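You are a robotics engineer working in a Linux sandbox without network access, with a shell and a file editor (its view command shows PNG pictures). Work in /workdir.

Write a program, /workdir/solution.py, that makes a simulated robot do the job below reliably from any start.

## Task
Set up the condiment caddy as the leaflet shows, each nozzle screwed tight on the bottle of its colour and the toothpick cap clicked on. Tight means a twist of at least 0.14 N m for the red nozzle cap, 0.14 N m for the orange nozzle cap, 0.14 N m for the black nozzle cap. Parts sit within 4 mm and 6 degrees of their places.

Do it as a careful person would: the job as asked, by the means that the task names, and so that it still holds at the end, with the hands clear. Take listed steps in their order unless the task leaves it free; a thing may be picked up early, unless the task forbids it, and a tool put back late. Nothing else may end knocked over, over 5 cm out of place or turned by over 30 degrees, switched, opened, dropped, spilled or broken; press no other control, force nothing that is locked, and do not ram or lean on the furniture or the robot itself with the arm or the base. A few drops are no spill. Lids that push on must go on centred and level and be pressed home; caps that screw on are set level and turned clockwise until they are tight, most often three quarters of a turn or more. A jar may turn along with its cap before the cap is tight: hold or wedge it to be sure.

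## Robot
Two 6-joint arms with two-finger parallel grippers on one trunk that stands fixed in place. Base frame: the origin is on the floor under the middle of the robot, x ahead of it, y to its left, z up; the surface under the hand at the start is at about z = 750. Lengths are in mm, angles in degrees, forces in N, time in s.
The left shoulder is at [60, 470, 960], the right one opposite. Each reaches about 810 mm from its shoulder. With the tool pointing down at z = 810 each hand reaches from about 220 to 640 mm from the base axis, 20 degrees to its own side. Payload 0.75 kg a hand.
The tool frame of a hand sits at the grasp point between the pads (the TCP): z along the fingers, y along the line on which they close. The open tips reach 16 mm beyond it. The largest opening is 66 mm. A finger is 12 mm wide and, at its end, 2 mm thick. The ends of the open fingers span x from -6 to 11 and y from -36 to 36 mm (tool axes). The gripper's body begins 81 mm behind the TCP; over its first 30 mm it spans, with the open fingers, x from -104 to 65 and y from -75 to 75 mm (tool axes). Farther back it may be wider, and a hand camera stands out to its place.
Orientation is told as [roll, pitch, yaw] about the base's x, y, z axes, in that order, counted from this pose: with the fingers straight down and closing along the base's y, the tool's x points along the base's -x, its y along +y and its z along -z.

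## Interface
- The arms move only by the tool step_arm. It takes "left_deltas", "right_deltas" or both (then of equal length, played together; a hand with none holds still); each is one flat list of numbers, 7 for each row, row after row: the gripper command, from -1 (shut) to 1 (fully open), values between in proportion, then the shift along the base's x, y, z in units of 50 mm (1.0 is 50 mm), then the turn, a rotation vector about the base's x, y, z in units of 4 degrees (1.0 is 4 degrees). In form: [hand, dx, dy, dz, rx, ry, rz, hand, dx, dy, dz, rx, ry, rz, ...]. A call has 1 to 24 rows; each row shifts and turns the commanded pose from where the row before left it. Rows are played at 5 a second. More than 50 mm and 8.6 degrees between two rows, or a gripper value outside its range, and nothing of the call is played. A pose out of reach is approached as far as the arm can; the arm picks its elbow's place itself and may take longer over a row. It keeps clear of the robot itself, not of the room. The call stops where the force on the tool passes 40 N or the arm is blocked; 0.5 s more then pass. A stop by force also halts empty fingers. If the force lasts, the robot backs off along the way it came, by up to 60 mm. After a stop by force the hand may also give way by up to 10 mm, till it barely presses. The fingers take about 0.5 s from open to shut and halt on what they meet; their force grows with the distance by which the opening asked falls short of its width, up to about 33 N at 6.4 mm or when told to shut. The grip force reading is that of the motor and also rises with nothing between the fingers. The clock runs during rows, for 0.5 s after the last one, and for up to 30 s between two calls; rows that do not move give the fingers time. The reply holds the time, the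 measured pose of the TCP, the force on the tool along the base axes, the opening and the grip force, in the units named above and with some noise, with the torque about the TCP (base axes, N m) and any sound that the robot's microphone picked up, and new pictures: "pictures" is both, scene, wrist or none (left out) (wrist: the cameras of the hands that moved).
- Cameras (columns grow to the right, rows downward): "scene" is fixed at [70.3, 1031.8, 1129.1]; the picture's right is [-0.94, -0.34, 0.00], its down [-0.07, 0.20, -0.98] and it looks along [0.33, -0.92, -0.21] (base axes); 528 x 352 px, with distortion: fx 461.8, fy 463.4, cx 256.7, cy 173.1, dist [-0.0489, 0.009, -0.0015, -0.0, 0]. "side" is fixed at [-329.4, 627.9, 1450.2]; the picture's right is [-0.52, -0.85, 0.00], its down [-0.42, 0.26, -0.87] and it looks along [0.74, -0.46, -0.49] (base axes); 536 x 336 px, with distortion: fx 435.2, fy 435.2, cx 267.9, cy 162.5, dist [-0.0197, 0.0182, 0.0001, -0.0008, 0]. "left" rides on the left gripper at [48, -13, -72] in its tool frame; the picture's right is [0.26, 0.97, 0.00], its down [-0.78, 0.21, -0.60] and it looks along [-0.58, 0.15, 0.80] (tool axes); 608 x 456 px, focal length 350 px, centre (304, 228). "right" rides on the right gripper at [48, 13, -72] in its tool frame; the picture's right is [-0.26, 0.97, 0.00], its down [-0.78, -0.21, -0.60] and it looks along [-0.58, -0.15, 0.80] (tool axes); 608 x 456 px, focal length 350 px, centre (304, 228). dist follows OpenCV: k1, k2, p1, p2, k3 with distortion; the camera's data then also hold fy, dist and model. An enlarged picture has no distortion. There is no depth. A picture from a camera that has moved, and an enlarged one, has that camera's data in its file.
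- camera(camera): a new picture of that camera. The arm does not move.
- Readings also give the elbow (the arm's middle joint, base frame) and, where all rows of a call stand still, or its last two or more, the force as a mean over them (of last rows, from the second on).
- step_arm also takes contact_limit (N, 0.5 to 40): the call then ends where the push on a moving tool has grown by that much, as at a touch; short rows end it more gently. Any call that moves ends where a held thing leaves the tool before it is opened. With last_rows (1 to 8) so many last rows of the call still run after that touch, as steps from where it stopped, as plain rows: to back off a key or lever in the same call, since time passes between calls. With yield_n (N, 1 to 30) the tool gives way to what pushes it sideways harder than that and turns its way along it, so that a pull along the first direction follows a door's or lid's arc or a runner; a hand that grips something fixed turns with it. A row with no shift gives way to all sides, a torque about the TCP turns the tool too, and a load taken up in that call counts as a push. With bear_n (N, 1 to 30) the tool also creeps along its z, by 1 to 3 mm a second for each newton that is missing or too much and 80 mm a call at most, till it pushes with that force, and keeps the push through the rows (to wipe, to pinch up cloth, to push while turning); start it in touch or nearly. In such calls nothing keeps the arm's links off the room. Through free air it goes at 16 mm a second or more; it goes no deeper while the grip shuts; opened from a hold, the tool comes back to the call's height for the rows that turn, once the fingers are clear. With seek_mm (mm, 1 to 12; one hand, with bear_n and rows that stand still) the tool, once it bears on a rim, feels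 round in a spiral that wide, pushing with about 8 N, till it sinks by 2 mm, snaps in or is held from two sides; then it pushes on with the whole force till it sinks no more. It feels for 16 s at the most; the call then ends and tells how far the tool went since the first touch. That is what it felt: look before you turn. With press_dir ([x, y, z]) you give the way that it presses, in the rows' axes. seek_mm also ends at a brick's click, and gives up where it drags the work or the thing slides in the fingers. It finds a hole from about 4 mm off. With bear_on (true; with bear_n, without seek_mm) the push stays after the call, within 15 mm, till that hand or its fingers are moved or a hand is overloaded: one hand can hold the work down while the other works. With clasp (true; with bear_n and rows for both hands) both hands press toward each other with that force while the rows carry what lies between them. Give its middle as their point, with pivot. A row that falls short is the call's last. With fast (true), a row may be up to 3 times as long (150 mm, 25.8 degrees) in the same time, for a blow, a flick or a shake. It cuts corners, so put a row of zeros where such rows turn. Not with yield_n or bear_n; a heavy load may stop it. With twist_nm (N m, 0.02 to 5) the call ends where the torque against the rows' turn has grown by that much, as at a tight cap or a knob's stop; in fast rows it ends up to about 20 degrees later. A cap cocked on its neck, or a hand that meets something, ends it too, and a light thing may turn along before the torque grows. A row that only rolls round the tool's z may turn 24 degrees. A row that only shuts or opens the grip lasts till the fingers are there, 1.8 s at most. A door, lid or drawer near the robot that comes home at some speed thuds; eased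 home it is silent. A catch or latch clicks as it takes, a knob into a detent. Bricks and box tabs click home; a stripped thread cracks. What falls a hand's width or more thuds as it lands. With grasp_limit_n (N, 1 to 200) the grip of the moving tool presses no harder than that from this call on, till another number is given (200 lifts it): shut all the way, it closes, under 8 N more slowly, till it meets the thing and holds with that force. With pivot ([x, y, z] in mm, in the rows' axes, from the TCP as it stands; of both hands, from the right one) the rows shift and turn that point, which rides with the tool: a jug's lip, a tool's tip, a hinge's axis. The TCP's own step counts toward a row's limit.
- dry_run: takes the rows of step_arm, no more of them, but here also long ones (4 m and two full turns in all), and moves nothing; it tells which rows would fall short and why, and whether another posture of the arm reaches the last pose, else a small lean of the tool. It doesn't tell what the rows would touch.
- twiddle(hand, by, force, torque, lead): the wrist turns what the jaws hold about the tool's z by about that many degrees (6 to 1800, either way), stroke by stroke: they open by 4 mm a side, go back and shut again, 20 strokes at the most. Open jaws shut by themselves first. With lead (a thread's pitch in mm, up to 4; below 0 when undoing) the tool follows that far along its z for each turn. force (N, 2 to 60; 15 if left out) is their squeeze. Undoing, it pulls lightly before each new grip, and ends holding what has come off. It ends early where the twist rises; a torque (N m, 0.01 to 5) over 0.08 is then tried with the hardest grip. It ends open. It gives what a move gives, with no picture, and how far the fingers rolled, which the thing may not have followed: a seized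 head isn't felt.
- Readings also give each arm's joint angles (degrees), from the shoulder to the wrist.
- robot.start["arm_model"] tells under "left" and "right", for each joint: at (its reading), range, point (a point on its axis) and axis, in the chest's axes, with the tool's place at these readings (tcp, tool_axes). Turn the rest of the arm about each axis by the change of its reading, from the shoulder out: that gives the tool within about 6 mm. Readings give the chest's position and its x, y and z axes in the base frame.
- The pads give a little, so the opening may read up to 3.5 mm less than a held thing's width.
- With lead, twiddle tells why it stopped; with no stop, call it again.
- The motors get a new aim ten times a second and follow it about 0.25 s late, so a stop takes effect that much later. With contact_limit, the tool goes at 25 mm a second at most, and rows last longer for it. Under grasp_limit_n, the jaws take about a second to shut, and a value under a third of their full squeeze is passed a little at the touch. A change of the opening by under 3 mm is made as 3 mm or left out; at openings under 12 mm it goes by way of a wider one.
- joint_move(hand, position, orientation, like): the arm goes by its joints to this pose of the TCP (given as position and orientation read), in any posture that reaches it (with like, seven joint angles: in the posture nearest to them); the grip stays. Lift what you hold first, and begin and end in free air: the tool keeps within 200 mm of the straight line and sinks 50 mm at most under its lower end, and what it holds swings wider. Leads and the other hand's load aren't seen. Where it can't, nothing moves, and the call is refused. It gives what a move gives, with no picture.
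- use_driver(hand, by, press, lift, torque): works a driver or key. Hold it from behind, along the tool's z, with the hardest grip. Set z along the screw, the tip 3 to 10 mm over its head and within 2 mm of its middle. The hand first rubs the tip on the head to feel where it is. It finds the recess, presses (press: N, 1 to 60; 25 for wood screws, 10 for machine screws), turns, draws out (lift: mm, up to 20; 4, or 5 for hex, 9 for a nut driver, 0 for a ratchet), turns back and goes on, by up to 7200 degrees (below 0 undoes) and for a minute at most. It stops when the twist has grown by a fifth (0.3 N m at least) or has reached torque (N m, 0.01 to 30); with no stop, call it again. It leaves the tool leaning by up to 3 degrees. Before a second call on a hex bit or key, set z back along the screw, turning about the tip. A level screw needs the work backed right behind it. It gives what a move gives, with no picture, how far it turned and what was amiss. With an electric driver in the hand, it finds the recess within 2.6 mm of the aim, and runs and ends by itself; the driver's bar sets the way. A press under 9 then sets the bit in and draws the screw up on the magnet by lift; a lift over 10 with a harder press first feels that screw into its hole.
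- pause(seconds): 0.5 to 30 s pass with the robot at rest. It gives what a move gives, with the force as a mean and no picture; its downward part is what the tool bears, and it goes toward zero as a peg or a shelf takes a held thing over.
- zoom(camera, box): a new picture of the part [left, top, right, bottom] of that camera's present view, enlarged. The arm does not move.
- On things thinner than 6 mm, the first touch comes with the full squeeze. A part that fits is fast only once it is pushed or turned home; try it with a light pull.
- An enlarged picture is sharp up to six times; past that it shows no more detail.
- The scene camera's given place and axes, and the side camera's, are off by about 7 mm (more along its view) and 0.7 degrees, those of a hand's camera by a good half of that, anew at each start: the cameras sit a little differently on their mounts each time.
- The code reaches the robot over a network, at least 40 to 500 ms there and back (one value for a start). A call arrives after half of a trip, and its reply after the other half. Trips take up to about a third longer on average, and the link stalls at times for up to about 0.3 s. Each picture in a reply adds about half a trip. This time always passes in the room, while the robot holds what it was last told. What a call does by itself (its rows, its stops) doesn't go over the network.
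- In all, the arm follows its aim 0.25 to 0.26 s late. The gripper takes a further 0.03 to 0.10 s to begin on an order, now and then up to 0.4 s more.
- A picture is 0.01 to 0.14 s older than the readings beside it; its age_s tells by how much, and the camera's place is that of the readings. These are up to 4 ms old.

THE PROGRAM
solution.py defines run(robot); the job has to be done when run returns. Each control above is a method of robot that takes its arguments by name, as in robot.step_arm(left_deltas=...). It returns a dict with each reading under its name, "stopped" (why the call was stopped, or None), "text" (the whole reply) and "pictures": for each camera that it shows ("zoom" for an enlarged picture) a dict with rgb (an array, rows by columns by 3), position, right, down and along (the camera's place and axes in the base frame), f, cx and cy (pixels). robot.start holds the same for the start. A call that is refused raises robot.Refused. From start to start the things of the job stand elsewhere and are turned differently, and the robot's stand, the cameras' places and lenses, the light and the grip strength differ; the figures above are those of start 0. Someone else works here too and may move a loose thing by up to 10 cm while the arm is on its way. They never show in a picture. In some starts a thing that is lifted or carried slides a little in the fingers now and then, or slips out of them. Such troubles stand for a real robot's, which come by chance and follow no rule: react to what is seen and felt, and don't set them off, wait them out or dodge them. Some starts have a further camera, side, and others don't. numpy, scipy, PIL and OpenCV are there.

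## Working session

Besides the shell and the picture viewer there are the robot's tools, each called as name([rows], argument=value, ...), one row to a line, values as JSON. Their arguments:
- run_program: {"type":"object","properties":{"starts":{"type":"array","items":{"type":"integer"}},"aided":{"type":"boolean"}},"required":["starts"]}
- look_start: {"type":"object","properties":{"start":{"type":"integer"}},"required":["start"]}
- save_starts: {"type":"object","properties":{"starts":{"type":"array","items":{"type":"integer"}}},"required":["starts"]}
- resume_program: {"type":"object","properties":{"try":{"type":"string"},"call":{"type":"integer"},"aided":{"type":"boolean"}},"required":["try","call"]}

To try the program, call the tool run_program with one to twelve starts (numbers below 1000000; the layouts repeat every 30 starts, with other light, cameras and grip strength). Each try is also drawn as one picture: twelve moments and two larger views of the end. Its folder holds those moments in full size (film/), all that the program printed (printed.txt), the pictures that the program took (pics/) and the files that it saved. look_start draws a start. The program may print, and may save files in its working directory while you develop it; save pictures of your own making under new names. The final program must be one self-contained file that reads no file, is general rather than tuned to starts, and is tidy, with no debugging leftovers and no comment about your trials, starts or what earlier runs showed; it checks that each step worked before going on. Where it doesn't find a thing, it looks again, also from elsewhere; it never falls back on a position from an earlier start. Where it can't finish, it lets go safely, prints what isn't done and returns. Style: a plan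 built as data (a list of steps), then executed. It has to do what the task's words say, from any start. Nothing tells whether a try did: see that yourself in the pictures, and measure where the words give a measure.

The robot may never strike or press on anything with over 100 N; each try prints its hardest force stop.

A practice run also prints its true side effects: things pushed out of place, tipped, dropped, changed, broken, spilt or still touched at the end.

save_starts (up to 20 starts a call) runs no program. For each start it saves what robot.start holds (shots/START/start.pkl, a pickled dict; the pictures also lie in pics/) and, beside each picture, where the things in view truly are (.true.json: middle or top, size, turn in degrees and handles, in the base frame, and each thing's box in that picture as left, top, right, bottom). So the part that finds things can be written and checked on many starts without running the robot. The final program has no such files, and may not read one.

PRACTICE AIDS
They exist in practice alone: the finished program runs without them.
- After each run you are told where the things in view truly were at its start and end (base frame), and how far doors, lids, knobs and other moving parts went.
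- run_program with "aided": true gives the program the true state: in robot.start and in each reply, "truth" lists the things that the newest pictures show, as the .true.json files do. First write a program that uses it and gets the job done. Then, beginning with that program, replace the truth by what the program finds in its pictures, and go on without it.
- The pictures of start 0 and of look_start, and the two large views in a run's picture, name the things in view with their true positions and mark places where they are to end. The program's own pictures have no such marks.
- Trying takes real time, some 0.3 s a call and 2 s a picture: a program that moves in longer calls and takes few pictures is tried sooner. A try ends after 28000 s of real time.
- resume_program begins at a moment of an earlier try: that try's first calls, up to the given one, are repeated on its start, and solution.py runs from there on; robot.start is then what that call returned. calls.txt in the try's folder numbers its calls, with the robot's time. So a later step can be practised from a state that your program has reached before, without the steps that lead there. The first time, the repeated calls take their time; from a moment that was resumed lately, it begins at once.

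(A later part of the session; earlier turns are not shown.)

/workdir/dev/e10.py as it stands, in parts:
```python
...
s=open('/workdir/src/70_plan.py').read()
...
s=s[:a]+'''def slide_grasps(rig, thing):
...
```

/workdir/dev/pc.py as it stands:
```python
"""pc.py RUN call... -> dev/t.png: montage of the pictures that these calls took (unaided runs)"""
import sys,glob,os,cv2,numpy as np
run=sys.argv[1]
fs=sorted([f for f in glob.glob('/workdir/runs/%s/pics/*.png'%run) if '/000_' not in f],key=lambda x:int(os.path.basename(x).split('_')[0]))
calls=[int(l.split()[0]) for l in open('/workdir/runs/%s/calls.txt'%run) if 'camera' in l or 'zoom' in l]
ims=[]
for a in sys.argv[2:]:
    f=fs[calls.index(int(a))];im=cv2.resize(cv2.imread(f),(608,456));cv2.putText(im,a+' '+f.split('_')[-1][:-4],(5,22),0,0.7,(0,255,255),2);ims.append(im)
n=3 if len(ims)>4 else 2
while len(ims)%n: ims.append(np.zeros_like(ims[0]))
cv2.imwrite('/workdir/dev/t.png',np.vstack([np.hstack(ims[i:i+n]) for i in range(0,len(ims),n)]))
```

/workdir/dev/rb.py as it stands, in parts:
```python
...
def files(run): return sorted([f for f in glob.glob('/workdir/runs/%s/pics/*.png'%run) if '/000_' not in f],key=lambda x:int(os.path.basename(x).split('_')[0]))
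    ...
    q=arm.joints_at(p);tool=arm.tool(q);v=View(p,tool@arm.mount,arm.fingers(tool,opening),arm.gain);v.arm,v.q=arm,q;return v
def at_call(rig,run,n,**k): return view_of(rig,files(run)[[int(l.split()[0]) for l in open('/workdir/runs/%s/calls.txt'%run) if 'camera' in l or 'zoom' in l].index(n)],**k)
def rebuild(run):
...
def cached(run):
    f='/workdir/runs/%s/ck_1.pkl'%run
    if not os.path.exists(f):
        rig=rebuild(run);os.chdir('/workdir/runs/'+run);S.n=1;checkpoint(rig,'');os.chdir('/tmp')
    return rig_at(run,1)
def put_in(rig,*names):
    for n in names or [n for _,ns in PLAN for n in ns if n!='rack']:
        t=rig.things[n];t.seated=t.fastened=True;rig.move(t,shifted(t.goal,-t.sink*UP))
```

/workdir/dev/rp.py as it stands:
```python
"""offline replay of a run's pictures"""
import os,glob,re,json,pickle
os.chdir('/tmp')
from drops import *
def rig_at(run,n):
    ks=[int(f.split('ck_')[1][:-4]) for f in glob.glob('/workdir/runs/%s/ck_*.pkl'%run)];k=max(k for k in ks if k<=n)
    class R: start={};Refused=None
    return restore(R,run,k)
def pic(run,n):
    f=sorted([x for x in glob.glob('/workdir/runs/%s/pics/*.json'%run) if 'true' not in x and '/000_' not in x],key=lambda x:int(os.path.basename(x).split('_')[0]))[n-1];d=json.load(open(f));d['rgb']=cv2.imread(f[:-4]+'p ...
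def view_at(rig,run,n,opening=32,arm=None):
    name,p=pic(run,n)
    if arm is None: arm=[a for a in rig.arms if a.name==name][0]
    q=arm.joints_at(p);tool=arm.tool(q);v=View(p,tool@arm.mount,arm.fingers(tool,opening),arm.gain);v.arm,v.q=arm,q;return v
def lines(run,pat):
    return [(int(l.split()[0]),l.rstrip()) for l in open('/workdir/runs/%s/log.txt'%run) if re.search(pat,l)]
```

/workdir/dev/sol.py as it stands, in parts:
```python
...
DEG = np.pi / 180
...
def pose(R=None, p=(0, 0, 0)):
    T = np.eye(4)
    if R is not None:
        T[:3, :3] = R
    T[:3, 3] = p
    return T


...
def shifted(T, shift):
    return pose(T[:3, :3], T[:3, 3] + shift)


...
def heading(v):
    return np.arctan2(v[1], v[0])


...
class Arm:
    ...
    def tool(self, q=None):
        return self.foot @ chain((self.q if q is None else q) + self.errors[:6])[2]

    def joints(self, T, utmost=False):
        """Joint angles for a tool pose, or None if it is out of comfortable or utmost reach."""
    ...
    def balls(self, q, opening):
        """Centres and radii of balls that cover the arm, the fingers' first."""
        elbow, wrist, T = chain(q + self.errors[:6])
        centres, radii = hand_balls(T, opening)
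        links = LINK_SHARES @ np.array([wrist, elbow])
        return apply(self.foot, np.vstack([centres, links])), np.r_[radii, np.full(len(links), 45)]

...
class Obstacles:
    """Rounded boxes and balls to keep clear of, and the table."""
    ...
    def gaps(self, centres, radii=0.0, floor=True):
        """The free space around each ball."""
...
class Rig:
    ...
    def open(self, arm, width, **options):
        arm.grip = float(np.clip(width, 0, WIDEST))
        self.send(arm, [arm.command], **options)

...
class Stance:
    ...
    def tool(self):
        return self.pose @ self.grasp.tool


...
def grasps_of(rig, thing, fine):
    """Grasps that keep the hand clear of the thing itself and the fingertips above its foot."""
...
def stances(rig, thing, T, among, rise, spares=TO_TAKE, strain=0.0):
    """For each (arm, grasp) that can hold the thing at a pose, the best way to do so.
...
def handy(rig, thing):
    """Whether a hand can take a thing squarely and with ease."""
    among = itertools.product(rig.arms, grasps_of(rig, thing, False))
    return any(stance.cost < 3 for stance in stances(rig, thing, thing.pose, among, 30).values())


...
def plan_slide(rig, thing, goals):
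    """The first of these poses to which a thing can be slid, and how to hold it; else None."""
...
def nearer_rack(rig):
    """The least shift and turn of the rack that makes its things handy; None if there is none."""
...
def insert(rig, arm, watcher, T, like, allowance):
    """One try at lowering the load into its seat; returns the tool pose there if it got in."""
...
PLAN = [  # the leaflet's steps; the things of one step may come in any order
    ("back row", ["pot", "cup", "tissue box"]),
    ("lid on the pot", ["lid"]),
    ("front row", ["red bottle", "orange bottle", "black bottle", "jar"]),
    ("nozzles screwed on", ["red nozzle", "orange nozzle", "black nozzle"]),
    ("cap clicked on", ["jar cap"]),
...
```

View /workdir/dev/t.png

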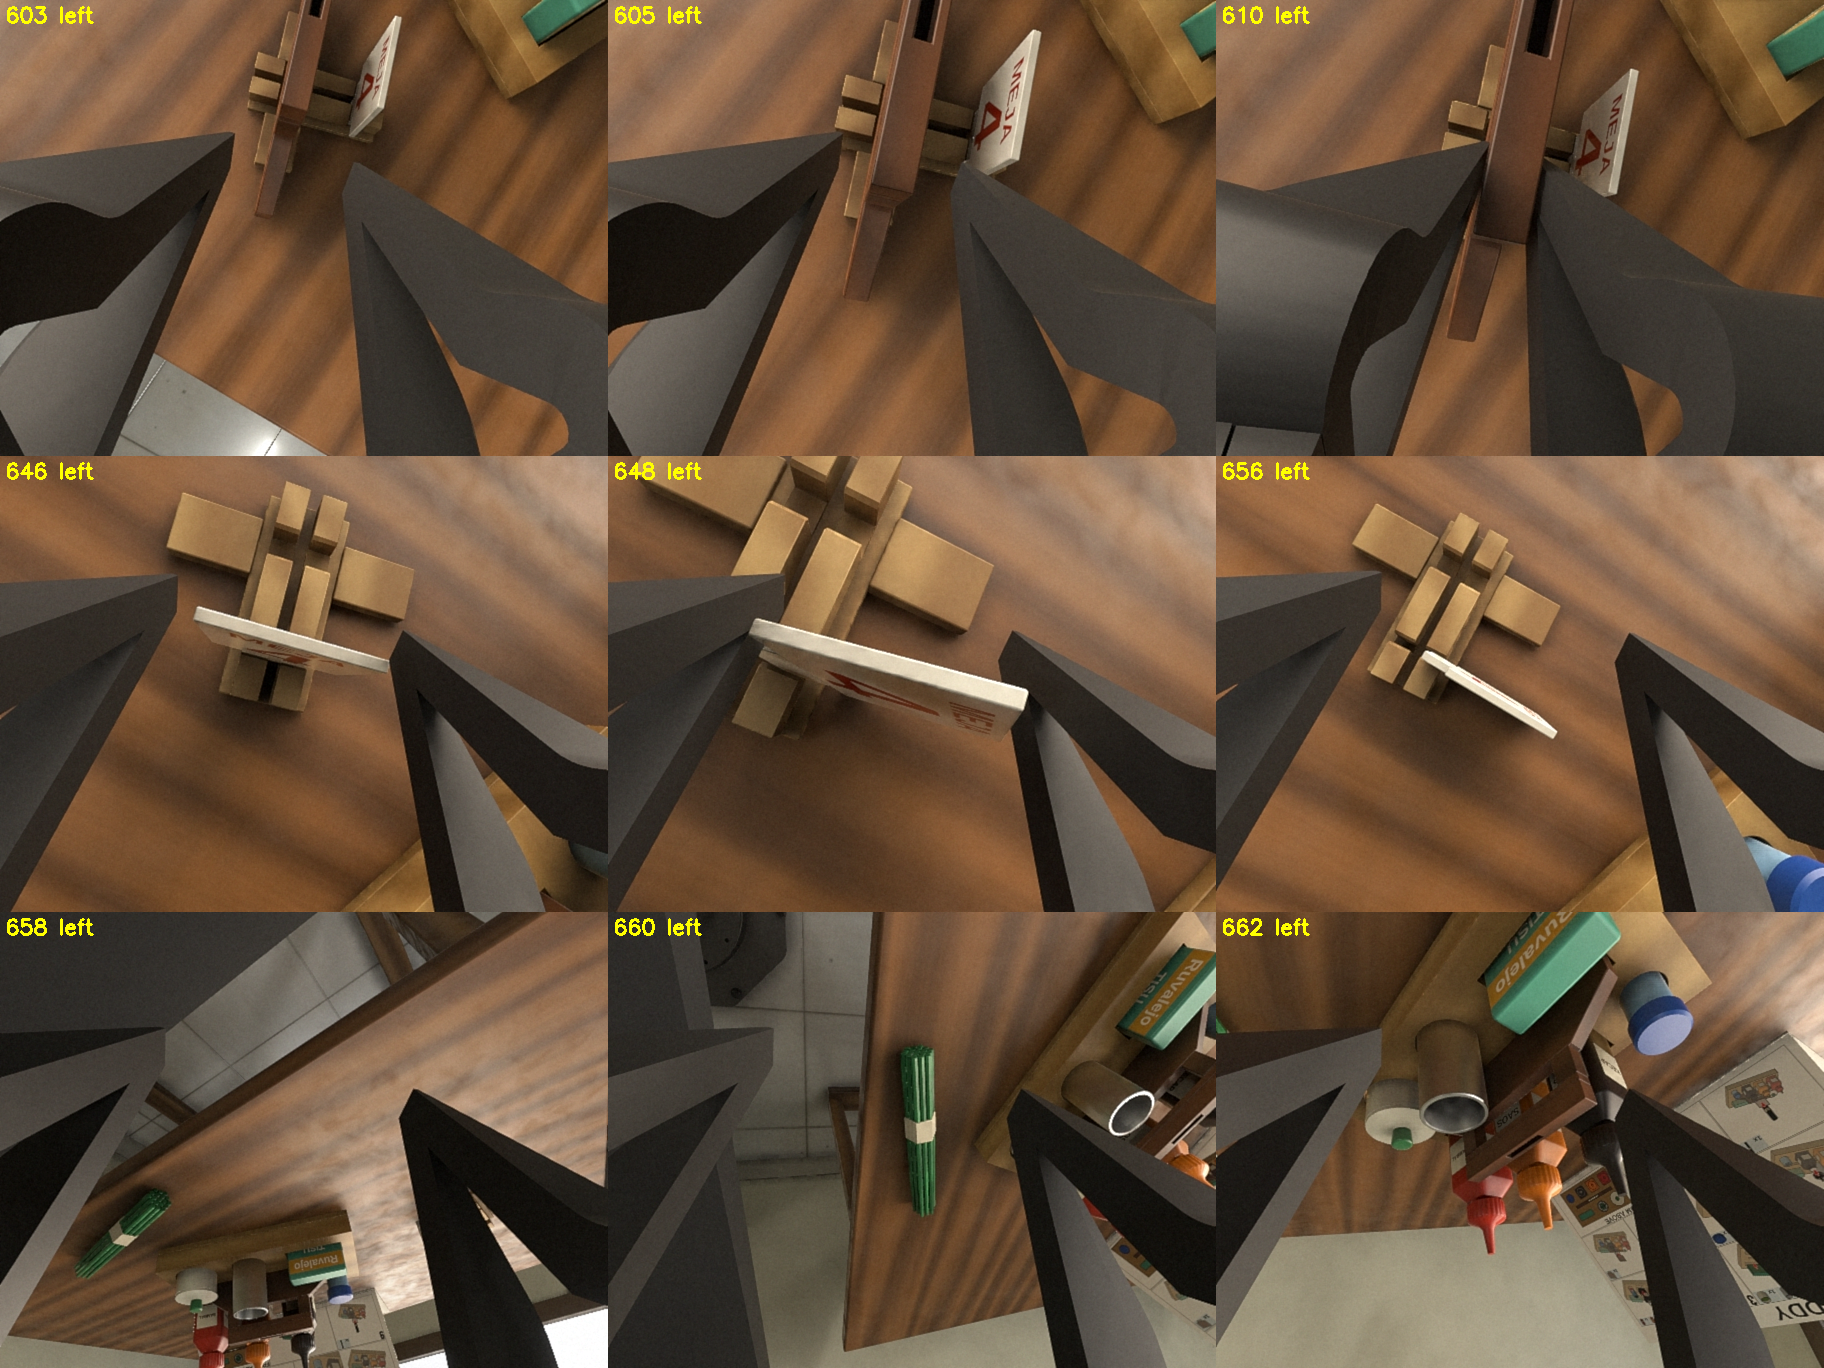

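```bash
cd /workdir && python3 dev/pc.py 039_start73 613 616 618 625 629 637 && python3 - <<'E'
import cv2,numpy as np
a=cv2.imread('/workdir/dev/t.png')
f=[cv2.imread('/workdir/runs/039_start73/film/%s.png'%n) for n in('07_1021s','08_1260s','11_2322s')]
print(f[0].shape)
h,w=f[0].shape[:2]
f=[cv2.resize(x[int(h*.5):int(h*.95),int(w*.08):int(w*.48)],(608,456),interpolation=cv2.INTER_CUBIC) for x in f]
cv2.imwrite('/workdir/dev/t.png',np.vstack([a,np.hstack(f)]))
E
grep -n "CARD\|RACK\|HANDLE" src/25_parts.py src/20_shapes.py | head -30
```

```text
(400, 640, 3)
src/25_parts.py:23:HANDLE = Shape([slab([(-99, 0), (99, 0), (99, 40), (58, 68), (-58, 68), (-99, 40)], 6),
src/25_parts.py:26:CARD = Shape([box((-28, 28), (-2, 2), (14, 70)), box((-15, 15), (-2, 2), (0, 14))])
src/25_parts.py:28:RACK = Shape([box((-71, 28), (-20, 20), (0, 8)), box((-14, 14), (-60, 60), (0, 8)),
src/25_parts.py:31:HANDLE_IN_RACK, CARD_IN_RACK = (pose(rz(-90 * DEG), (x, 0, 8)) for x in (0, -50))
src/25_parts.py:179:    add("handle", HANDLE, {"brown": np.vstack([box((-90, -60, 0, 60, 90), [0], (22, 38)),
src/25_parts.py:181:        across(101, 12, 45, 9), falls=tumbled(HANDLE, on_face),
src/25_parts.py:183:    add("card", CARD, {"pale": box((-23, 0, 23), [0], (20, 42, 65))}, across(57, 4, 18, 8),
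src/25_parts.py:184:        "handle", 96, 14, falls=tumbled(CARD, on_face, on_side, on_head),
src/25_parts.py:187:    add("rack", RACK, {"beech": box((-62, -36, -18, 18), (-9, 9), [20])}, period=360 * DEG, rests=(),
```

View /workdir/dev/t.png

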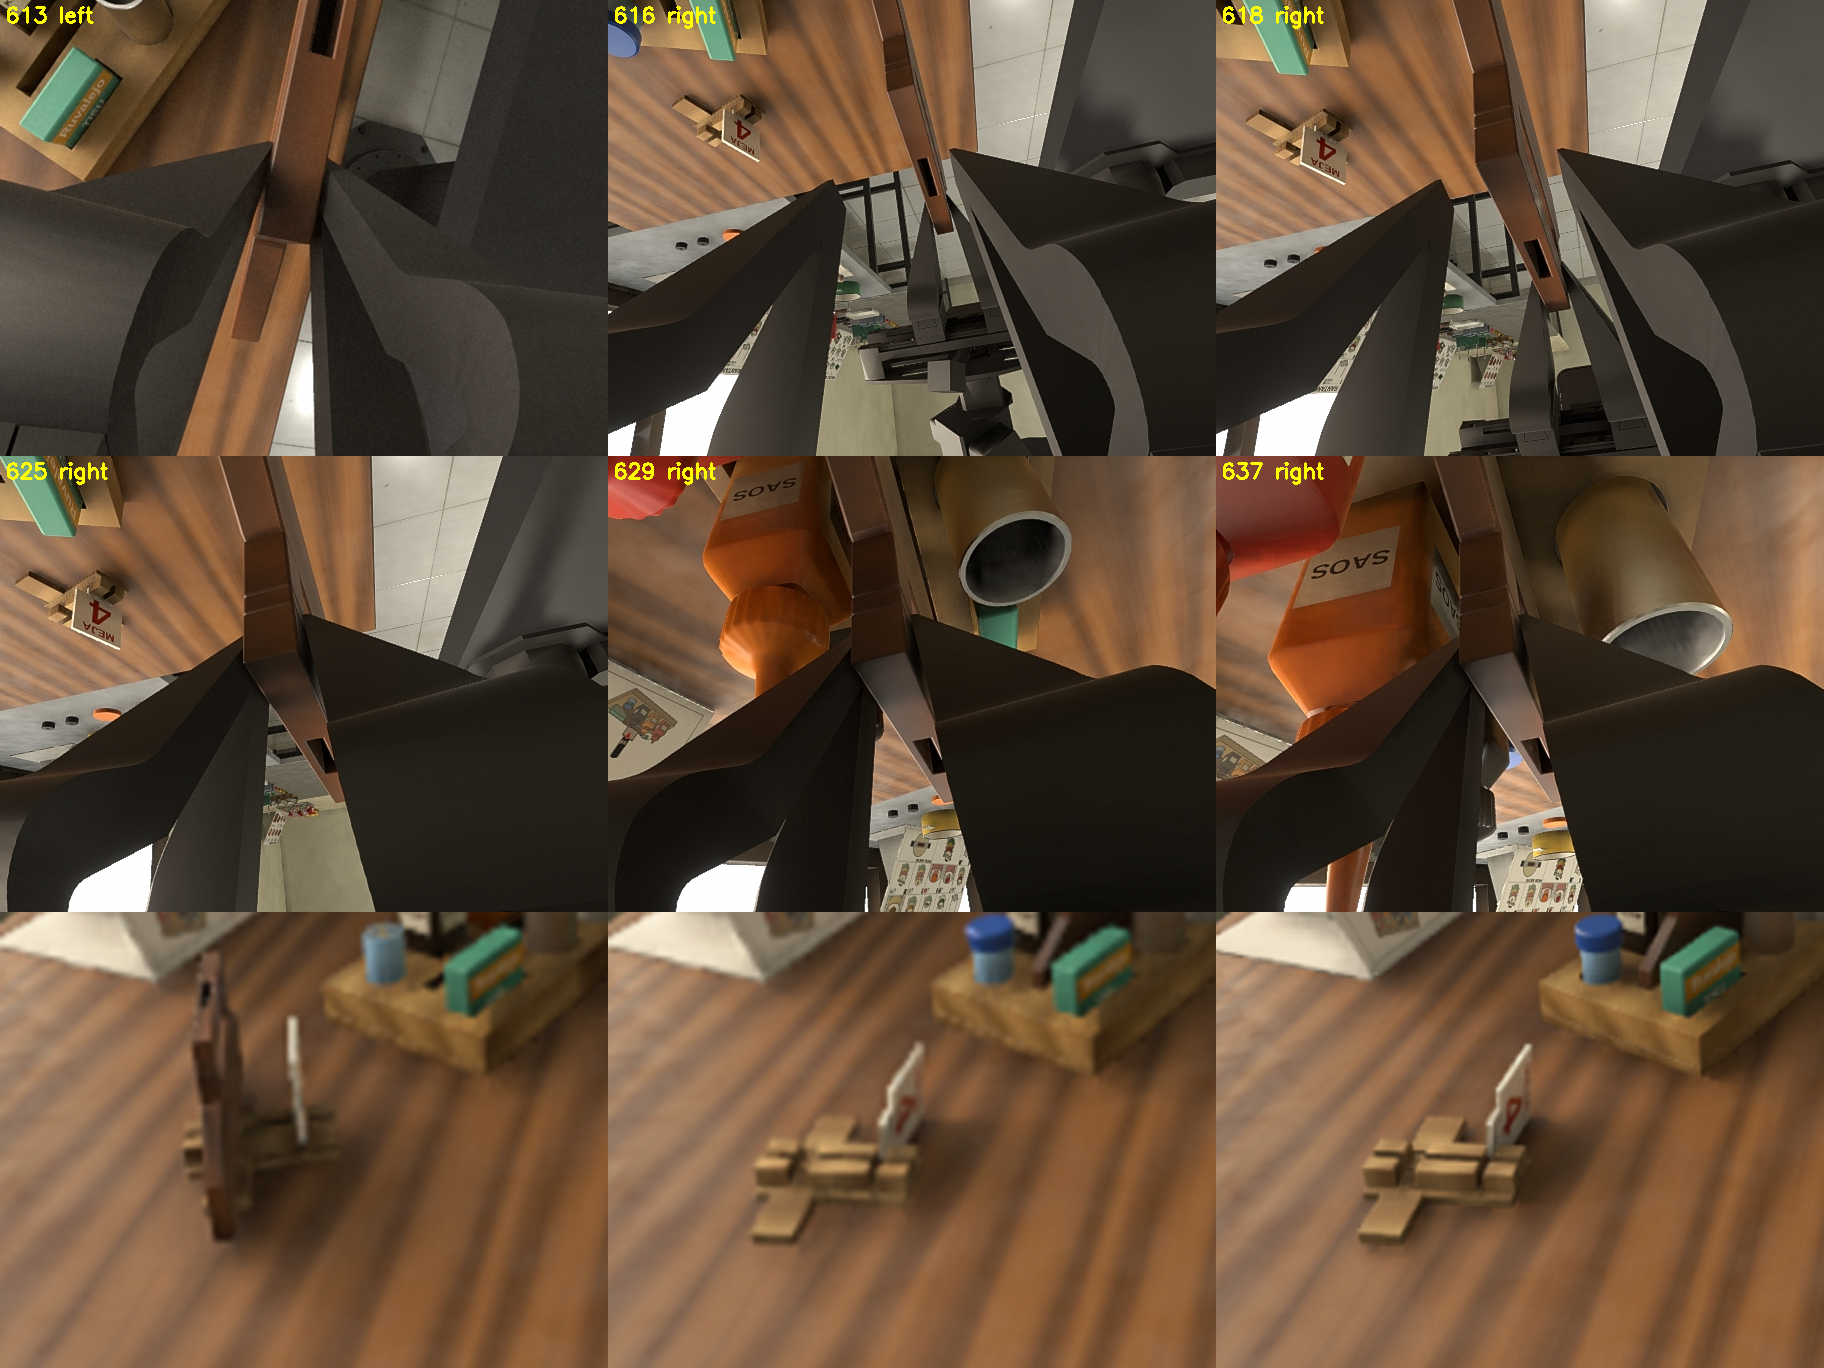

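save_starts(starts=[73,72,69])

```text
shots/73: start.pkl, pics/000_scene.true.json, pics/000_right.true.json, pics/000_left.true.json, pics/000_side.true.json
shots/72: start.pkl, pics/000_scene.true.json, pics/000_right.true.json, pics/000_left.true.json, pics/000_side.true.json
shots/69: start.pkl, pics/000_scene.true.json, pics/000_right.true.json, pics/000_left.true.json, pics/000_side.true.json
```

```bash
cd /workdir && cat > /tmp/a.py <<'E'
import sys;sys.path.insert(0,'/workdir/dev')
from rb import *
run='039_start73'
rig=cached(run)
for n in('card','handle','rack'): print(n,rig.things[n].pose[:3,3].round(0),round(heading(rig.things[n].pose[:3,0])/DEG))
for n in (603,605,610,613,614,630,638,643,646,648,656):
    try:
        v=at_call(rig,run,n);T=v.arm.tool(v.q);print(n,v.arm.name,T[:3,3].round(0),T[:3,2].round(2),T[:3,1].round(2))
    except Exception as e: print(n,'err',e)
ims=[]
for n in (646,648):
    f=files(run)[[int(l.split()[0]) for l in open('/workdir/runs/%s/calls.txt'%run) if 'camera' in l or 'zoom' in l].index(n)]
    ims.append(cv2.resize(cv2.imread(f)[0:330,100:460],None,fx=2.4,fy=2.4,interpolation=cv2.INTER_CUBIC))
cv2.imwrite('/workdir/dev/t.png',np.hstack(ims))
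E
OMP_NUM_THREADS=1 python3 /tmp/a.py
```

```text
card [639. 173. 758.] -69
handle [686. 191. 758.] 111
rack [686. 192. 750.] 21
603 left [647. 293. 933.] [ 0.24 -0.59 -0.77] [-0.93 -0.37 -0.  ]
605 left [662. 251. 879.] [ 0.22 -0.6  -0.77] [-0.94 -0.35  0.01]
610 left [666. 238. 887.] [ 0.19 -0.6  -0.78] [-0.94 -0.34  0.03]
613 left [ 370.   52. 1044.] [ 0.01 -0.5  -0.87] [-1.   -0.01 -0.01]
614 err list index out of range
630 err list index out of range
638 err list index out of range
643 err list index out of range
646 left [614. 167. 842.] [ 0.62  0.2  -0.76] [ 0.31 -0.95  0.01]
648 left [657. 183. 796.] [ 0.63  0.2  -0.75] [ 0.31 -0.95  0.  ]
656 left [642. 180. 878.] [ 0.62  0.2  -0.76] [ 0.31 -0.95  0.  ]
```

View /workdir/dev/t.png

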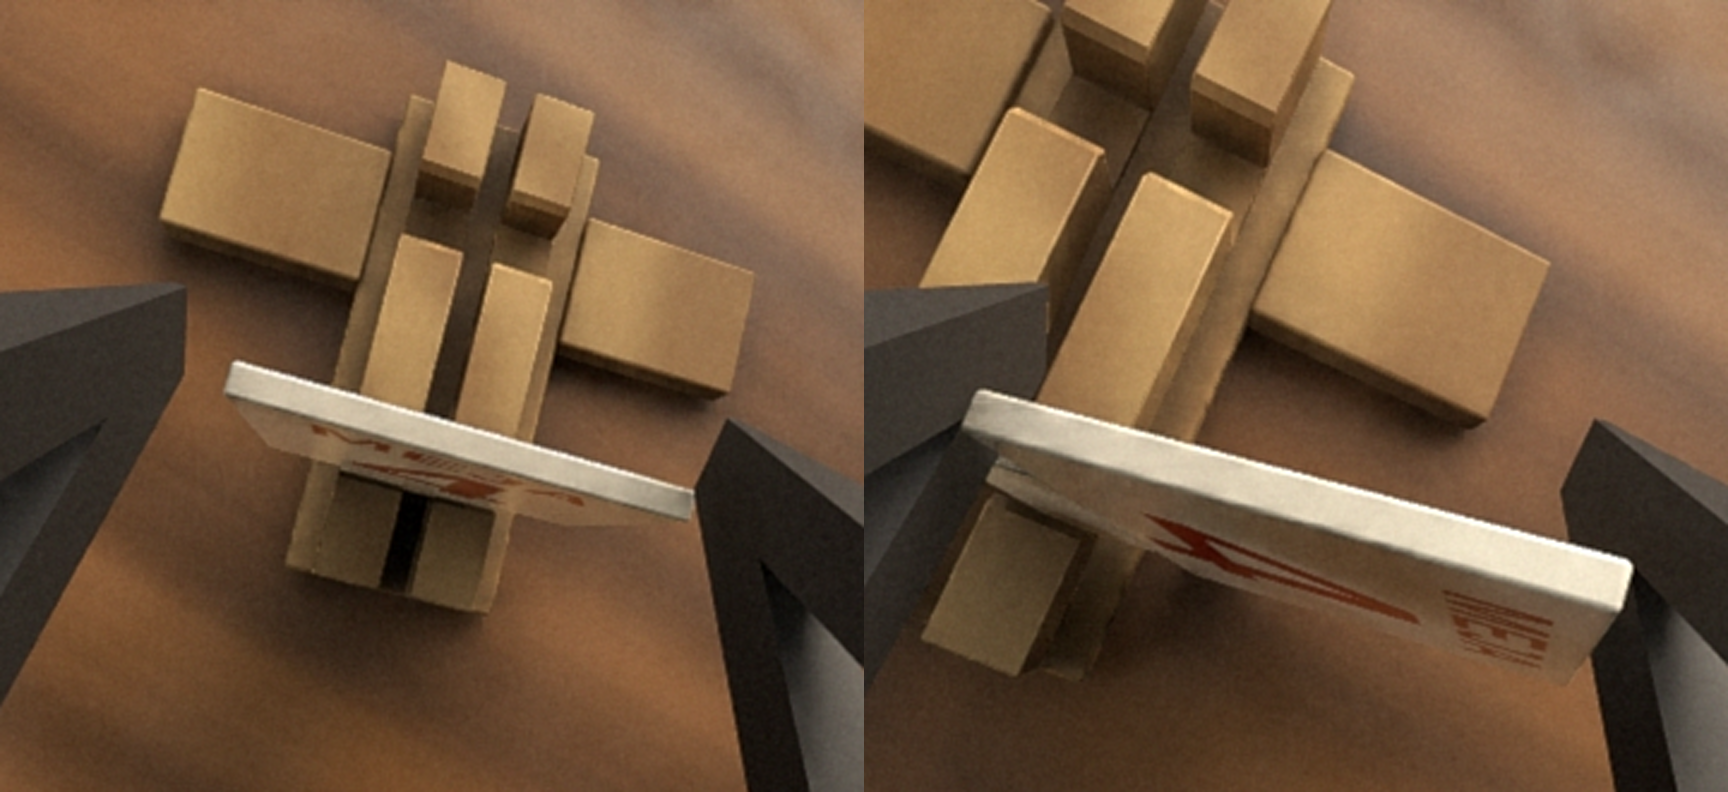

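```bash
cd /workdir && sed -n 36,200p src/25_parts.py
```

```text
DECK = Shape([box((-300, 180), (-600, 600), (773, 843))], step=999)
WALL = Shape([box((-300, 1000), (-100, 0), (0, 1600))], step=999)
NOT_YET_SEEN = [(Shape([box((190, 900), (-620, 520), (750, 880))], step=999), np.eye(4)),
                (Shape([box((-450, 450), (0, 200), (0, 330))], step=999),
                 pose(rz(-90 * DEG) @ LEAFLET_LEAN, (570, -200, TABLE)))]


@dataclass
class Grip:
    """A point of a thing where the fingers may close on it, along its y.

    bite: how far the fingertips may reach past the point
    turn: a rotation vector, in degrees, for a grip that closes along another line
    """
    z: float
    width: float
    x: float = 0.0
    bite: float = 12.0
    turn: tuple = (0, 0, 0)
    cost: float = 0.0


@dataclass(eq=False)
class Thing:
    """A thing, its own z pointing up as it stands in the finished caddy.

    paint: for each of its colours, the main one first, points at which it shows that colour
    period: the turn about z after which it looks the same (0 if it is round)
    rests: how it may be turned when found on the table; falls: how, after a fall
    base, seat: what it goes on or into, and its pose there
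    depth: how far it is lowered from first meeting its base until it is seated
    sink: how much farther it goes when it is screwed or pressed home
    grips: where it may be held; rescues: where else, after a fall
    telltale: points that show its main colour, and wrong poses, in its own frame, in which they don't
    hollow: the z of its open end, and how uneven an end must look to be taken for that
    slack: how exactly it must be lined up with its seat
    topple: from how far off upright it falls onto its foot (None if it cannot stand)
    """
    name: str
    shape: Shape
    paint: dict
    period: float = 0.0
    rests: tuple = (np.eye(4),)
    falls: tuple = ()
    base: "Thing" = None
    seat: np.ndarray = None
    depth: float = 0.0
    sink: float = 0.0
    grips: tuple = ()
    rescues: tuple = ()
    telltale: tuple = None
    hollow: tuple = None
    slack: float = 2.0
    topple: float = 0.0
    pose: np.ndarray = None
    seated: bool = False
    on_base: np.ndarray = None
    last_seen: np.ndarray = None
    taken_from: np.ndarray = None
    confirmed: bool = False
    searches: int = 0
    fastened: bool = False
    turned: float = 0.0

    @property
    def middle(self):
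        return apply(self.pose, self.shape.middle)

    @property
    def goal(self):
        return self.base.pose @ self.seat

    @property
    def bases(self):
        """What the thing goes on, from the caddy upward."""
        return [*self.base.bases, self.base] if self.base else []

    @property
    def due(self):
        """Whether what it goes on is in place."""
        return all(base.seated for base in self.bases[1:])

    @property
    def mouth(self):
        """Points around the rim of the thing's seat."""
        return apply(self.goal, ring(self.depth + 2, *(self.shape.high[:2] + 4), 0))

    @property
    def way_in(self):
        """Points around the thing and around the top of its base."""
        return np.vstack([apply(T, self.shape.corners) for T in (self.pose, shifted(self.goal, -45 * UP))])

    def dots(self, count=30):
        """Some points all over the thing."""
        return apply(self.pose, self.shape.skin[::1 + len(self.shape.skin) // count])

    def variants(self, T):
        """The poses that look the same as this one."""
        step = self.period or 15 * DEG
        if not self.period and abs(T[2, 2]) < 0.8:
            T = T @ pose(rz(heading(-T[2, :2])))
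        return [T @ pose(rz(k * step)) for k in range(round(2 * np.pi / step))]

    def nearest(self, T, like):
        """The pose that looks the same as T and is turned least from another."""
        R = T[:3, :3].T @ like[:3, :3]
        turn = np.arctan2(R[1, 0] - R[0, 1], R[0, 0] + R[1, 1])
        return T @ pose(rz(turn - wrap(turn, self.period) if self.period else turn))


def catalogue():
    """The things of the job by name, the most striking first."""
    things = {}

    def add(name, shape, paint, grips=(), base="caddy", height=CADDY_FLOOR,
            depth=CADDY_TOP - CADDY_FLOOR, **more):
        x, y = POCKETS.get(name, (0, 0))[:2]
        things[name] = Thing(name, shape, paint, base=things[base] if grips else None,
                             seat=pose(p=(x, y, height)), depth=depth, grips=grips, **more)

    def across(z, width, x, bite=12.0, turn=(0, 0, 0)):
        return [Grip(z, width, k * x, bite, turn, 0.4 * abs(k)) for k in (0, -1, 1)]

    def core(half, *zs):
        return box((-half, half), (-half, half), zs)

    def laid(shape, R):
        low = (shape.corners @ R.T)[:, 2].min()
        return pose(R, np.r_[-(R @ shape.middle)[:2], -low])

    def tumbled(shape, *turns):
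        return tuple(laid(shape, turn) for turn in turns)

    def mistaken(z, *turns):
        return [turned(np.eye(4), ry(turn * DEG), z * UP) for turn in turns]

    on_side, on_face, on_head = ry(90 * DEG), rx(90 * DEG), ry(180 * DEG)
    in_rack = dict(period=180 * DEG, rests=(pose(p=(0, 0, 8)),), slack=1.0, topple=None)
    by_neck = [Grip(114, 26, bite=7, turn=(0, 0, 15 * k), cost=3) for k in range(6)]
    add("caddy", CADDY, {"beech": box((-129, -66, 0, 66, 129), (-75, -14, 75), [CADDY_TOP])},
        period=360 * DEG)
    add("leaflet", LEAFLET, {"paper": box(np.linspace(-200, 200, 7), [0], (8, 28, 110))},
        period=360 * DEG, rests=(pose(rz(-90 * DEG) @ LEAFLET_LEAN, (0, 0, 2)),))
    add("handle", HANDLE, {"brown": np.vstack([box((-90, -60, 0, 60, 90), [0], (22, 38)),
                                               box((-48, 0, 48), [0], (60, 100))])},
        across(101, 12, 45, 9), falls=tumbled(HANDLE, on_face),
        rescues=across(100, 20, 26, 3.5, (90, 0, 0)), **in_rack)
    add("card", CARD, {"pale": box((-23, 0, 23), [0], (20, 42, 65))}, across(57, 4, 18, 8),
        "handle", 96, 14, falls=tumbled(CARD, on_face, on_side, on_head),
        telltale=(box((-9, 0, 9), [0], (4, 9)), mistaken(42, 90, 180, 270)),
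        rescues=[Grip(z, 56, bite=1, turn=(0, 0, 90)) for z in (34, 46)], **in_rack)
    add("rack", RACK, {"beech": box((-62, -36, -18, 18), (-9, 9), [20])}, period=360 * DEG, rests=(),
        falls=(np.eye(4),))
    for colour in ("red", "orange", "black"):
        add(colour + " bottle", BOTTLE, {colour: core(16, 72, 86)}, [Grip(78, 46), *by_neck],
            period=90 * DEG, falls=tumbled(BOTTLE, on_side), telltale=(core(4, 110, 116), mistaken(48, 180)))
    unlabelled = box((-31, 0, 31), (-7, 7), (8, 24, 57))
    add("tissue box", TISSUE_BOX, {"teal": unlabelled}, across(47, 24, 20), period=180 * DEG,
        falls=tumbled(TISSUE_BOX, on_face, on_side), telltale=(unlabelled, mistaken(31.15, 180)),
        rescues=[*across(31.15, 62.3, 20, 8, (90, 0, 0)), Grip(15, 24)])
    add("jar", JAR, {"sky": core(8, 8, 32, 56)}, [Grip(48, 32), Grip(15, 32, cost=3)],
        falls=tumbled(JAR, on_side), hollow=(62, 0.065))
    add("pot", POT, {"pale": core(16, 14, 50), "relish": core(5, 38)}, [Grip(42, 54)],
        falls=tumbled(POT, on_side), rescues=[Grip(12, 54)], hollow=(52, 0.19))
    add("lid", LID, {"pale": ring(8, 21)[::6], "green": core(2, 20)}, [Grip(20, 16)], "pot", 46, 6,
```

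```bash
cd /workdir && grep -n "def shift_rack" -A 26 src/70_plan.py; sed -n 23,35p src/25_parts.py; sed -n 200,215p src/25_parts.py; grep -n "def hand_balls" -B 32 -A 14 src/30_arm.py; grep -n "class Obstacles" -A 40 src/*.py | cut -d- -f3- | head -60
```

```text
309:def shift_rack(rig, T):
310-    """Notes a new pose of the rack, and so of what stands in it."""
311-    rack = rig.things["rack"]
312-    for thing in racked(rig):
313-        thing.pose = T @ inverse(rack.pose) @ thing.pose
314-    rack.pose = T
315-
316-
317-def slide_grasps(rig, thing):
318-    """How each hand may hold a thing to slide it: the rack by an end, anything else anyhow."""
319-    if thing.shape is RACK:
320-        return itertools.product(rig.arms, [
321-            Grasp(pose(tool_axes(0, tilt * DEG), point) @ pose(p=(-PAD, 0, -TIP)), point, 40)
322-            for tilt in range(-60, 61, 5) for x in (-64, 21)
323-            for point in [np.array([x, 0, 3.5 + 6 * abs(np.sin(tilt * DEG))])]])
324-    frame, point = thing.variants(thing.pose)[0], thing.grips[0].z * UP
325-    return [(arm, Grasp(inverse(frame) @ pose(axes, apply(frame, point) + rise * UP)
326-                        @ pose(p=(-PAD, 0, 4 - TIP)), point, 52, rise / 4))
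327-            for arm, turn, tilt, (spin, rise) in itertools.product(
328-                rig.arms, range(-20, 21, 10), range(30, 66, 5), [(0, 0), (0, 4), (0, 8), (-25, 9), (25, 9)])
329-            for azimuth in [heading(thing.middle - arm.shoulder) + turn * DEG]
330-            for axes in [tool_axes(azimuth, tilt * DEG, 0, spin * DEG)]]
331-
332-
333-def plan_slide(rig, thing, goals):
334-    """The first of these poses to which a thing can be slid, and how to hold it; else None."""
335-    parts = [thing, *racked(rig) * (thing.shape is RACK)]
HANDLE = Shape([slab([(-99, 0), (99, 0), (99, 40), (58, 68), (-58, 68), (-99, 40)], 6),
                box((42, 58), (-6, 6), (68, 90)), box((-58, -42), (-6, 6), (68, 90)),
                box((-58, 58), (-6, 6), (90, 110))], [(ring(110, 16.2, 2.7, 0), UP)])
CARD = Shape([box((-28, 28), (-2, 2), (14, 70)), box((-15, 15), (-2, 2), (0, 14))])
BUNDLE = Shape([hexagonal(11.9, 3, (0, 200)), hexagonal(12.4, 3, (110, 135))], step=5)
RACK = Shape([box((-71, 28), (-20, 20), (0, 8)), box((-14, 14), (-60, 60), (0, 8)),
              *(box(xs, ys, (8, 20)) for xs in ((-71, -52.6), (-47.4, -6.7), (6.7, 28))
                for ys in ((-15, -3), (3, 15)))])
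HANDLE_IN_RACK, CARD_IN_RACK = (pose(rz(-90 * DEG), (x, 0, 8)) for x in (0, -50))
LEAFLET = Shape([box((-212, 212), (0, 3), (0, 301))])
LEAFLET_STAND = Shape([box((-212, 212), (40, 200), (0, 60)), box((-212, 212), (110, 200), (0, 180))],
                      step=999)
LEAFLET_LEAN = rx(-30 * DEG)
    add("lid", LID, {"pale": ring(8, 21)[::6], "green": core(2, 20)}, [Grip(20, 16)], "pot", 46, 6,
        falls=tumbled(LID, ry(140 * DEG), on_head), rescues=[Grip(7.5, 55, bite=6)])
    add("cup", CUP, {"grey": core(10, 90), "line": ring(90, 20.7)[::4]}, [Grip(73, 44)],
        falls=tumbled(CUP, on_side), rescues=[Grip(50, 44), Grip(17, 44)], hollow=(90, 0.18))
    add("jar cap", JAR_CAP, {"blue": core(9, 8)}, [Grip(9.5, 38)], "jar", 54.5, 7.5, sink=1, slack=1.2,
        falls=tumbled(JAR_CAP, on_head), rescues=[Grip(5.5, 38, bite=6)], hollow=(0, 0.12))
    add("chopstick bundle", BUNDLE, {"green": core(5, 8, 50, 95, 150, 192), "pale": core(3, 122)},
        [Grip(z, 30, bite=5.5, cost=abs(z - 125) / 100) for z in (125, 150, 178, 85)],
        "cup", 3, 87, rests=tumbled(BUNDLE, on_side), topple=None)
    for colour in ("red", "orange", "black"):
        add(colour + " nozzle", NOZZLE, {colour: np.vstack([core(8, 4, 12), core(1, 28)])},
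            [Grip(9.5, 34, bite=8)], colour + " bottle", 114, 6, sink=6, slack=1.2, topple=31 * DEG,
            rests=(laid(NOZZLE, ry(115.7 * DEG)), np.eye(4)))
    return things


13-FRICTION = np.array([0.1, 0.85, 0.38, 0.15, 0.2, 0.2]) * DEG
14-WEIGHTS = np.array([15.9, 1.5, 3.2, 270, 260])  # N at elbow, wrist and tool; N mm along its x and y
15-WIDEST = 66.0
16-PAD, TIP = 2.75, 16.0  # x of the pads' middle and z of their tips, in the tool's axes
17-
18-FINGER_SECTIONS = np.array([  # z, x from, x to, y from, y to: in the tool's axes, when shut
19-    [16, -2, 7.5, 0, 2], [-33, -23, 18.5, 3.9, 27], [-48, -29, 28, 5, 28], [-70, -22, 20, 5.5, 28]])
20-FINGERS = [Shape([np.vstack([box(s[1:3], side * s[3:5], s[:1]) for s in FINGER_SECTIONS])], step=99)
21-           for side in (1, -1)]
22-PALM = Shape([box((-24, 22), (-79, 79), (-105, -61)), box((-116, 64), (-31, 31), (-144, -92)),
23-              box((-40, 40), (-40, 40), (-240, -100))], step=999)
24-
25-
26-def finger_points():
27-    points = []
28-    for z in (16, 11, 5, -2, -10, -19, -28, -38, -48, -59):
29-        x0, x1, y0, y1 = (np.interp(-z, -FINGER_SECTIONS[:, 0], s) for s in FINGER_SECTIONS.T[1:])
30-        xs = np.linspace(min(x0, -3.3), max(x1, 8.8), 3 if z > -15 else 5)
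31-        points.append(box(xs, (y0, y1), [z]))
32-    return np.vstack(points)
33-
34-
35-FINGER_POINTS = finger_points()
36-HAND_BALLS = np.vstack([np.c_[centres, np.full(len(centres), radius)] for centres, radius in [
37-    (box((-11, 9), np.linspace(-66, 66, 8), (-74, -92)), 13),
38-    (box((48,), (-13, 13), (-80,)), 15), (box((28, 48), (-10, 10), (-100,)), 16),
39-    (box((-102, -86, -70), (-17, 0, 17), (-106, -130)), 14), (box((-48,), (-12, 12), (-135,)), 18),
40-    (box((0,), (0,), (-130, -165, -200)), 44)]])
41-FINGERS_END = 2 * len(FINGER_POINTS)
42-LINK_SHARES = np.array([[1 - t, t] for t in np.arange(1, 7) / 6] + [[0, t] for t in (0.8, 0.6, 0.4)])
43-
44-
45:def hand_balls(T, opening):
46-    finger = FINGER_POINTS + [0, opening / 2, 0]
47-    return (apply(T, np.vstack([finger, finger * [1, -1, 1], HAND_BALLS[:, :3]])),
48-            np.r_[np.zeros(FINGERS_END), HAND_BALLS[:, 3]])
49-
50-
51-def chain(q):
52-    """Elbow, wrist and tool pose, from the shoulder, for six joint angles."""
53-    upper = rz(q[0]) @ ry(q[1])
54-    fore = upper @ ry(q[2] - np.pi / 2)
55-    hand = fore @ rx(q[3]) @ ry(q[4]) @ rx(q[5])
56-    elbow = upper @ UPPER_ARM
57-    wrist = elbow + FOREARM * fore[:, 0]
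58-    return elbow, wrist, pose(hand @ WRIST_TO_TOOL, wrist + HAND * hand[:, 0])
59-
src/50_motion.py:3:class Obstacles:
    """Rounded boxes and balls to keep clear of, and the table."""

    def __init__(self, placed, balls=None, leeway=0.0):
        blocks = np.vstack([shape.blocks for shape, _ in placed])
        frames = np.array([T for shape, T in placed for _ in shape.blocks])
        self.axes = frames[:, :3, :3]
        self.middles = frames[:, :3, 3] + np.einsum("bij,bj->bi", self.axes, blocks[:, :3])
        self.sizes = norm(blocks[:, 3:6])
        self.corners = blocks[:, 6:]
        self.halves = blocks[:, 3:6] - self.corners * [1, 1, 0]
        self.balls, self.leeway = balls, leeway

    def gaps(self, centres, radii=0.0, floor=True):
        """The free space around each ball."""
        gaps = centres[:, 2] - TABLE if floor else np.full(len(centres), 99.0)
        low, high = centres.min(axis=0), centres.max(axis=0)
        near = norm(self.middles - np.clip(self.middles, low, high)) < self.sizes + 80
        if near.any():
            local = (centres - self.middles[near, None]) @ self.axes[near]
            out = abs(local) - self.halves[near, None]
            x, y, z = out[..., 0], out[..., 1], out[..., 2]
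            flat = (np.hypot(np.maximum(x, 0), np.maximum(y, 0)) + np.minimum(np.maximum(x, y), 0)
                    - self.corners[near])
            solid = np.hypot(np.maximum(flat, 0), np.maximum(z, 0)) + np.minimum(np.maximum(flat, z), 0)
            gaps = np.minimum(gaps, solid.min(axis=0))
        if self.balls is not None:
            others, sizes = self.balls
            near = norm(others - np.clip(others, low, high)) < sizes + 80
            if near.any():
                apart = norm(centres - others[near, None]) - sizes[near, None]
                gaps = np.minimum(gaps, apart.min(axis=0))
        return gaps - radii + self.leeway


def between(arm, a, b, hold=None):
    """Joint angles along a move; a held thing tips no more than it has to."""
    if hold is None:
        span = norm(arm.tool(b)[:3, 3] - arm.tool(a)[:3, 3])
        return list(np.linspace(a, b, 2 + int(max(span / 18, abs(b - a).max() / (3.5 * DEG))))[1:])
    path, loose = [a], between(arm, a, b)
```

```bash
cd /workdir && cat > /tmp/a.py <<'E'
import sys;sys.path.insert(0,'/workdir/dev')
from rb import *
run='039_start73'
rig=cached(run)
put_in(rig,*[n for _,ns in PLAN[:6] for n in ns])
card,rack=rig.things['card'],rig.things['rack']
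print('handy',handy(rig,card))
among=list(itertools.product(rig.arms,grasps_of(rig,card,True)))
print(sorted(round(s.cost,1) for s in stances(rig,card,card.pose,among,30).values())[:5])
g=nearer_rack(rig);print(g[:3,3],heading(g[:3,0])/DEG)
goal,st=plan_slide(rig,rack,[g]);print(st.arm.name,st.cost,st.opening,st.tool.round(2))
ob=Obstacles([(card.shape,card.pose)])
for l in (90,70,50,40,30,22,10,0):
    q=st.arm.joints(shifted(st.tool,-l*st.tool[:3,2]));c,r=st.arm.balls(q,st.opening);gp=ob.gaps(c,r,floor=False);print(l,gp.min().round(1),gp.argmin())
E
OMP_NUM_THREADS=1 python3 /tmp/a.py
```

```text
handy True
[np.float64(0.6), np.float64(0.6), np.float64(0.7), np.float64(0.7), np.float64(0.7)]
[667.9  200.12 750.  ] 21.261259397882917
left 0.673438792142836 60 [[ -0.81  -0.36   0.47 621.1 ]
 [ -0.31   0.93   0.18 166.33]
 [ -0.5    0.    -0.87 771.73]
 [  0.     0.     0.     1.  ]]
90 52.7 80
70 41.8 0
50 31.8 0
40 26.8 0
30 21.9 0
22 17.9 0
10 12.5 80
0 9.8 12
```

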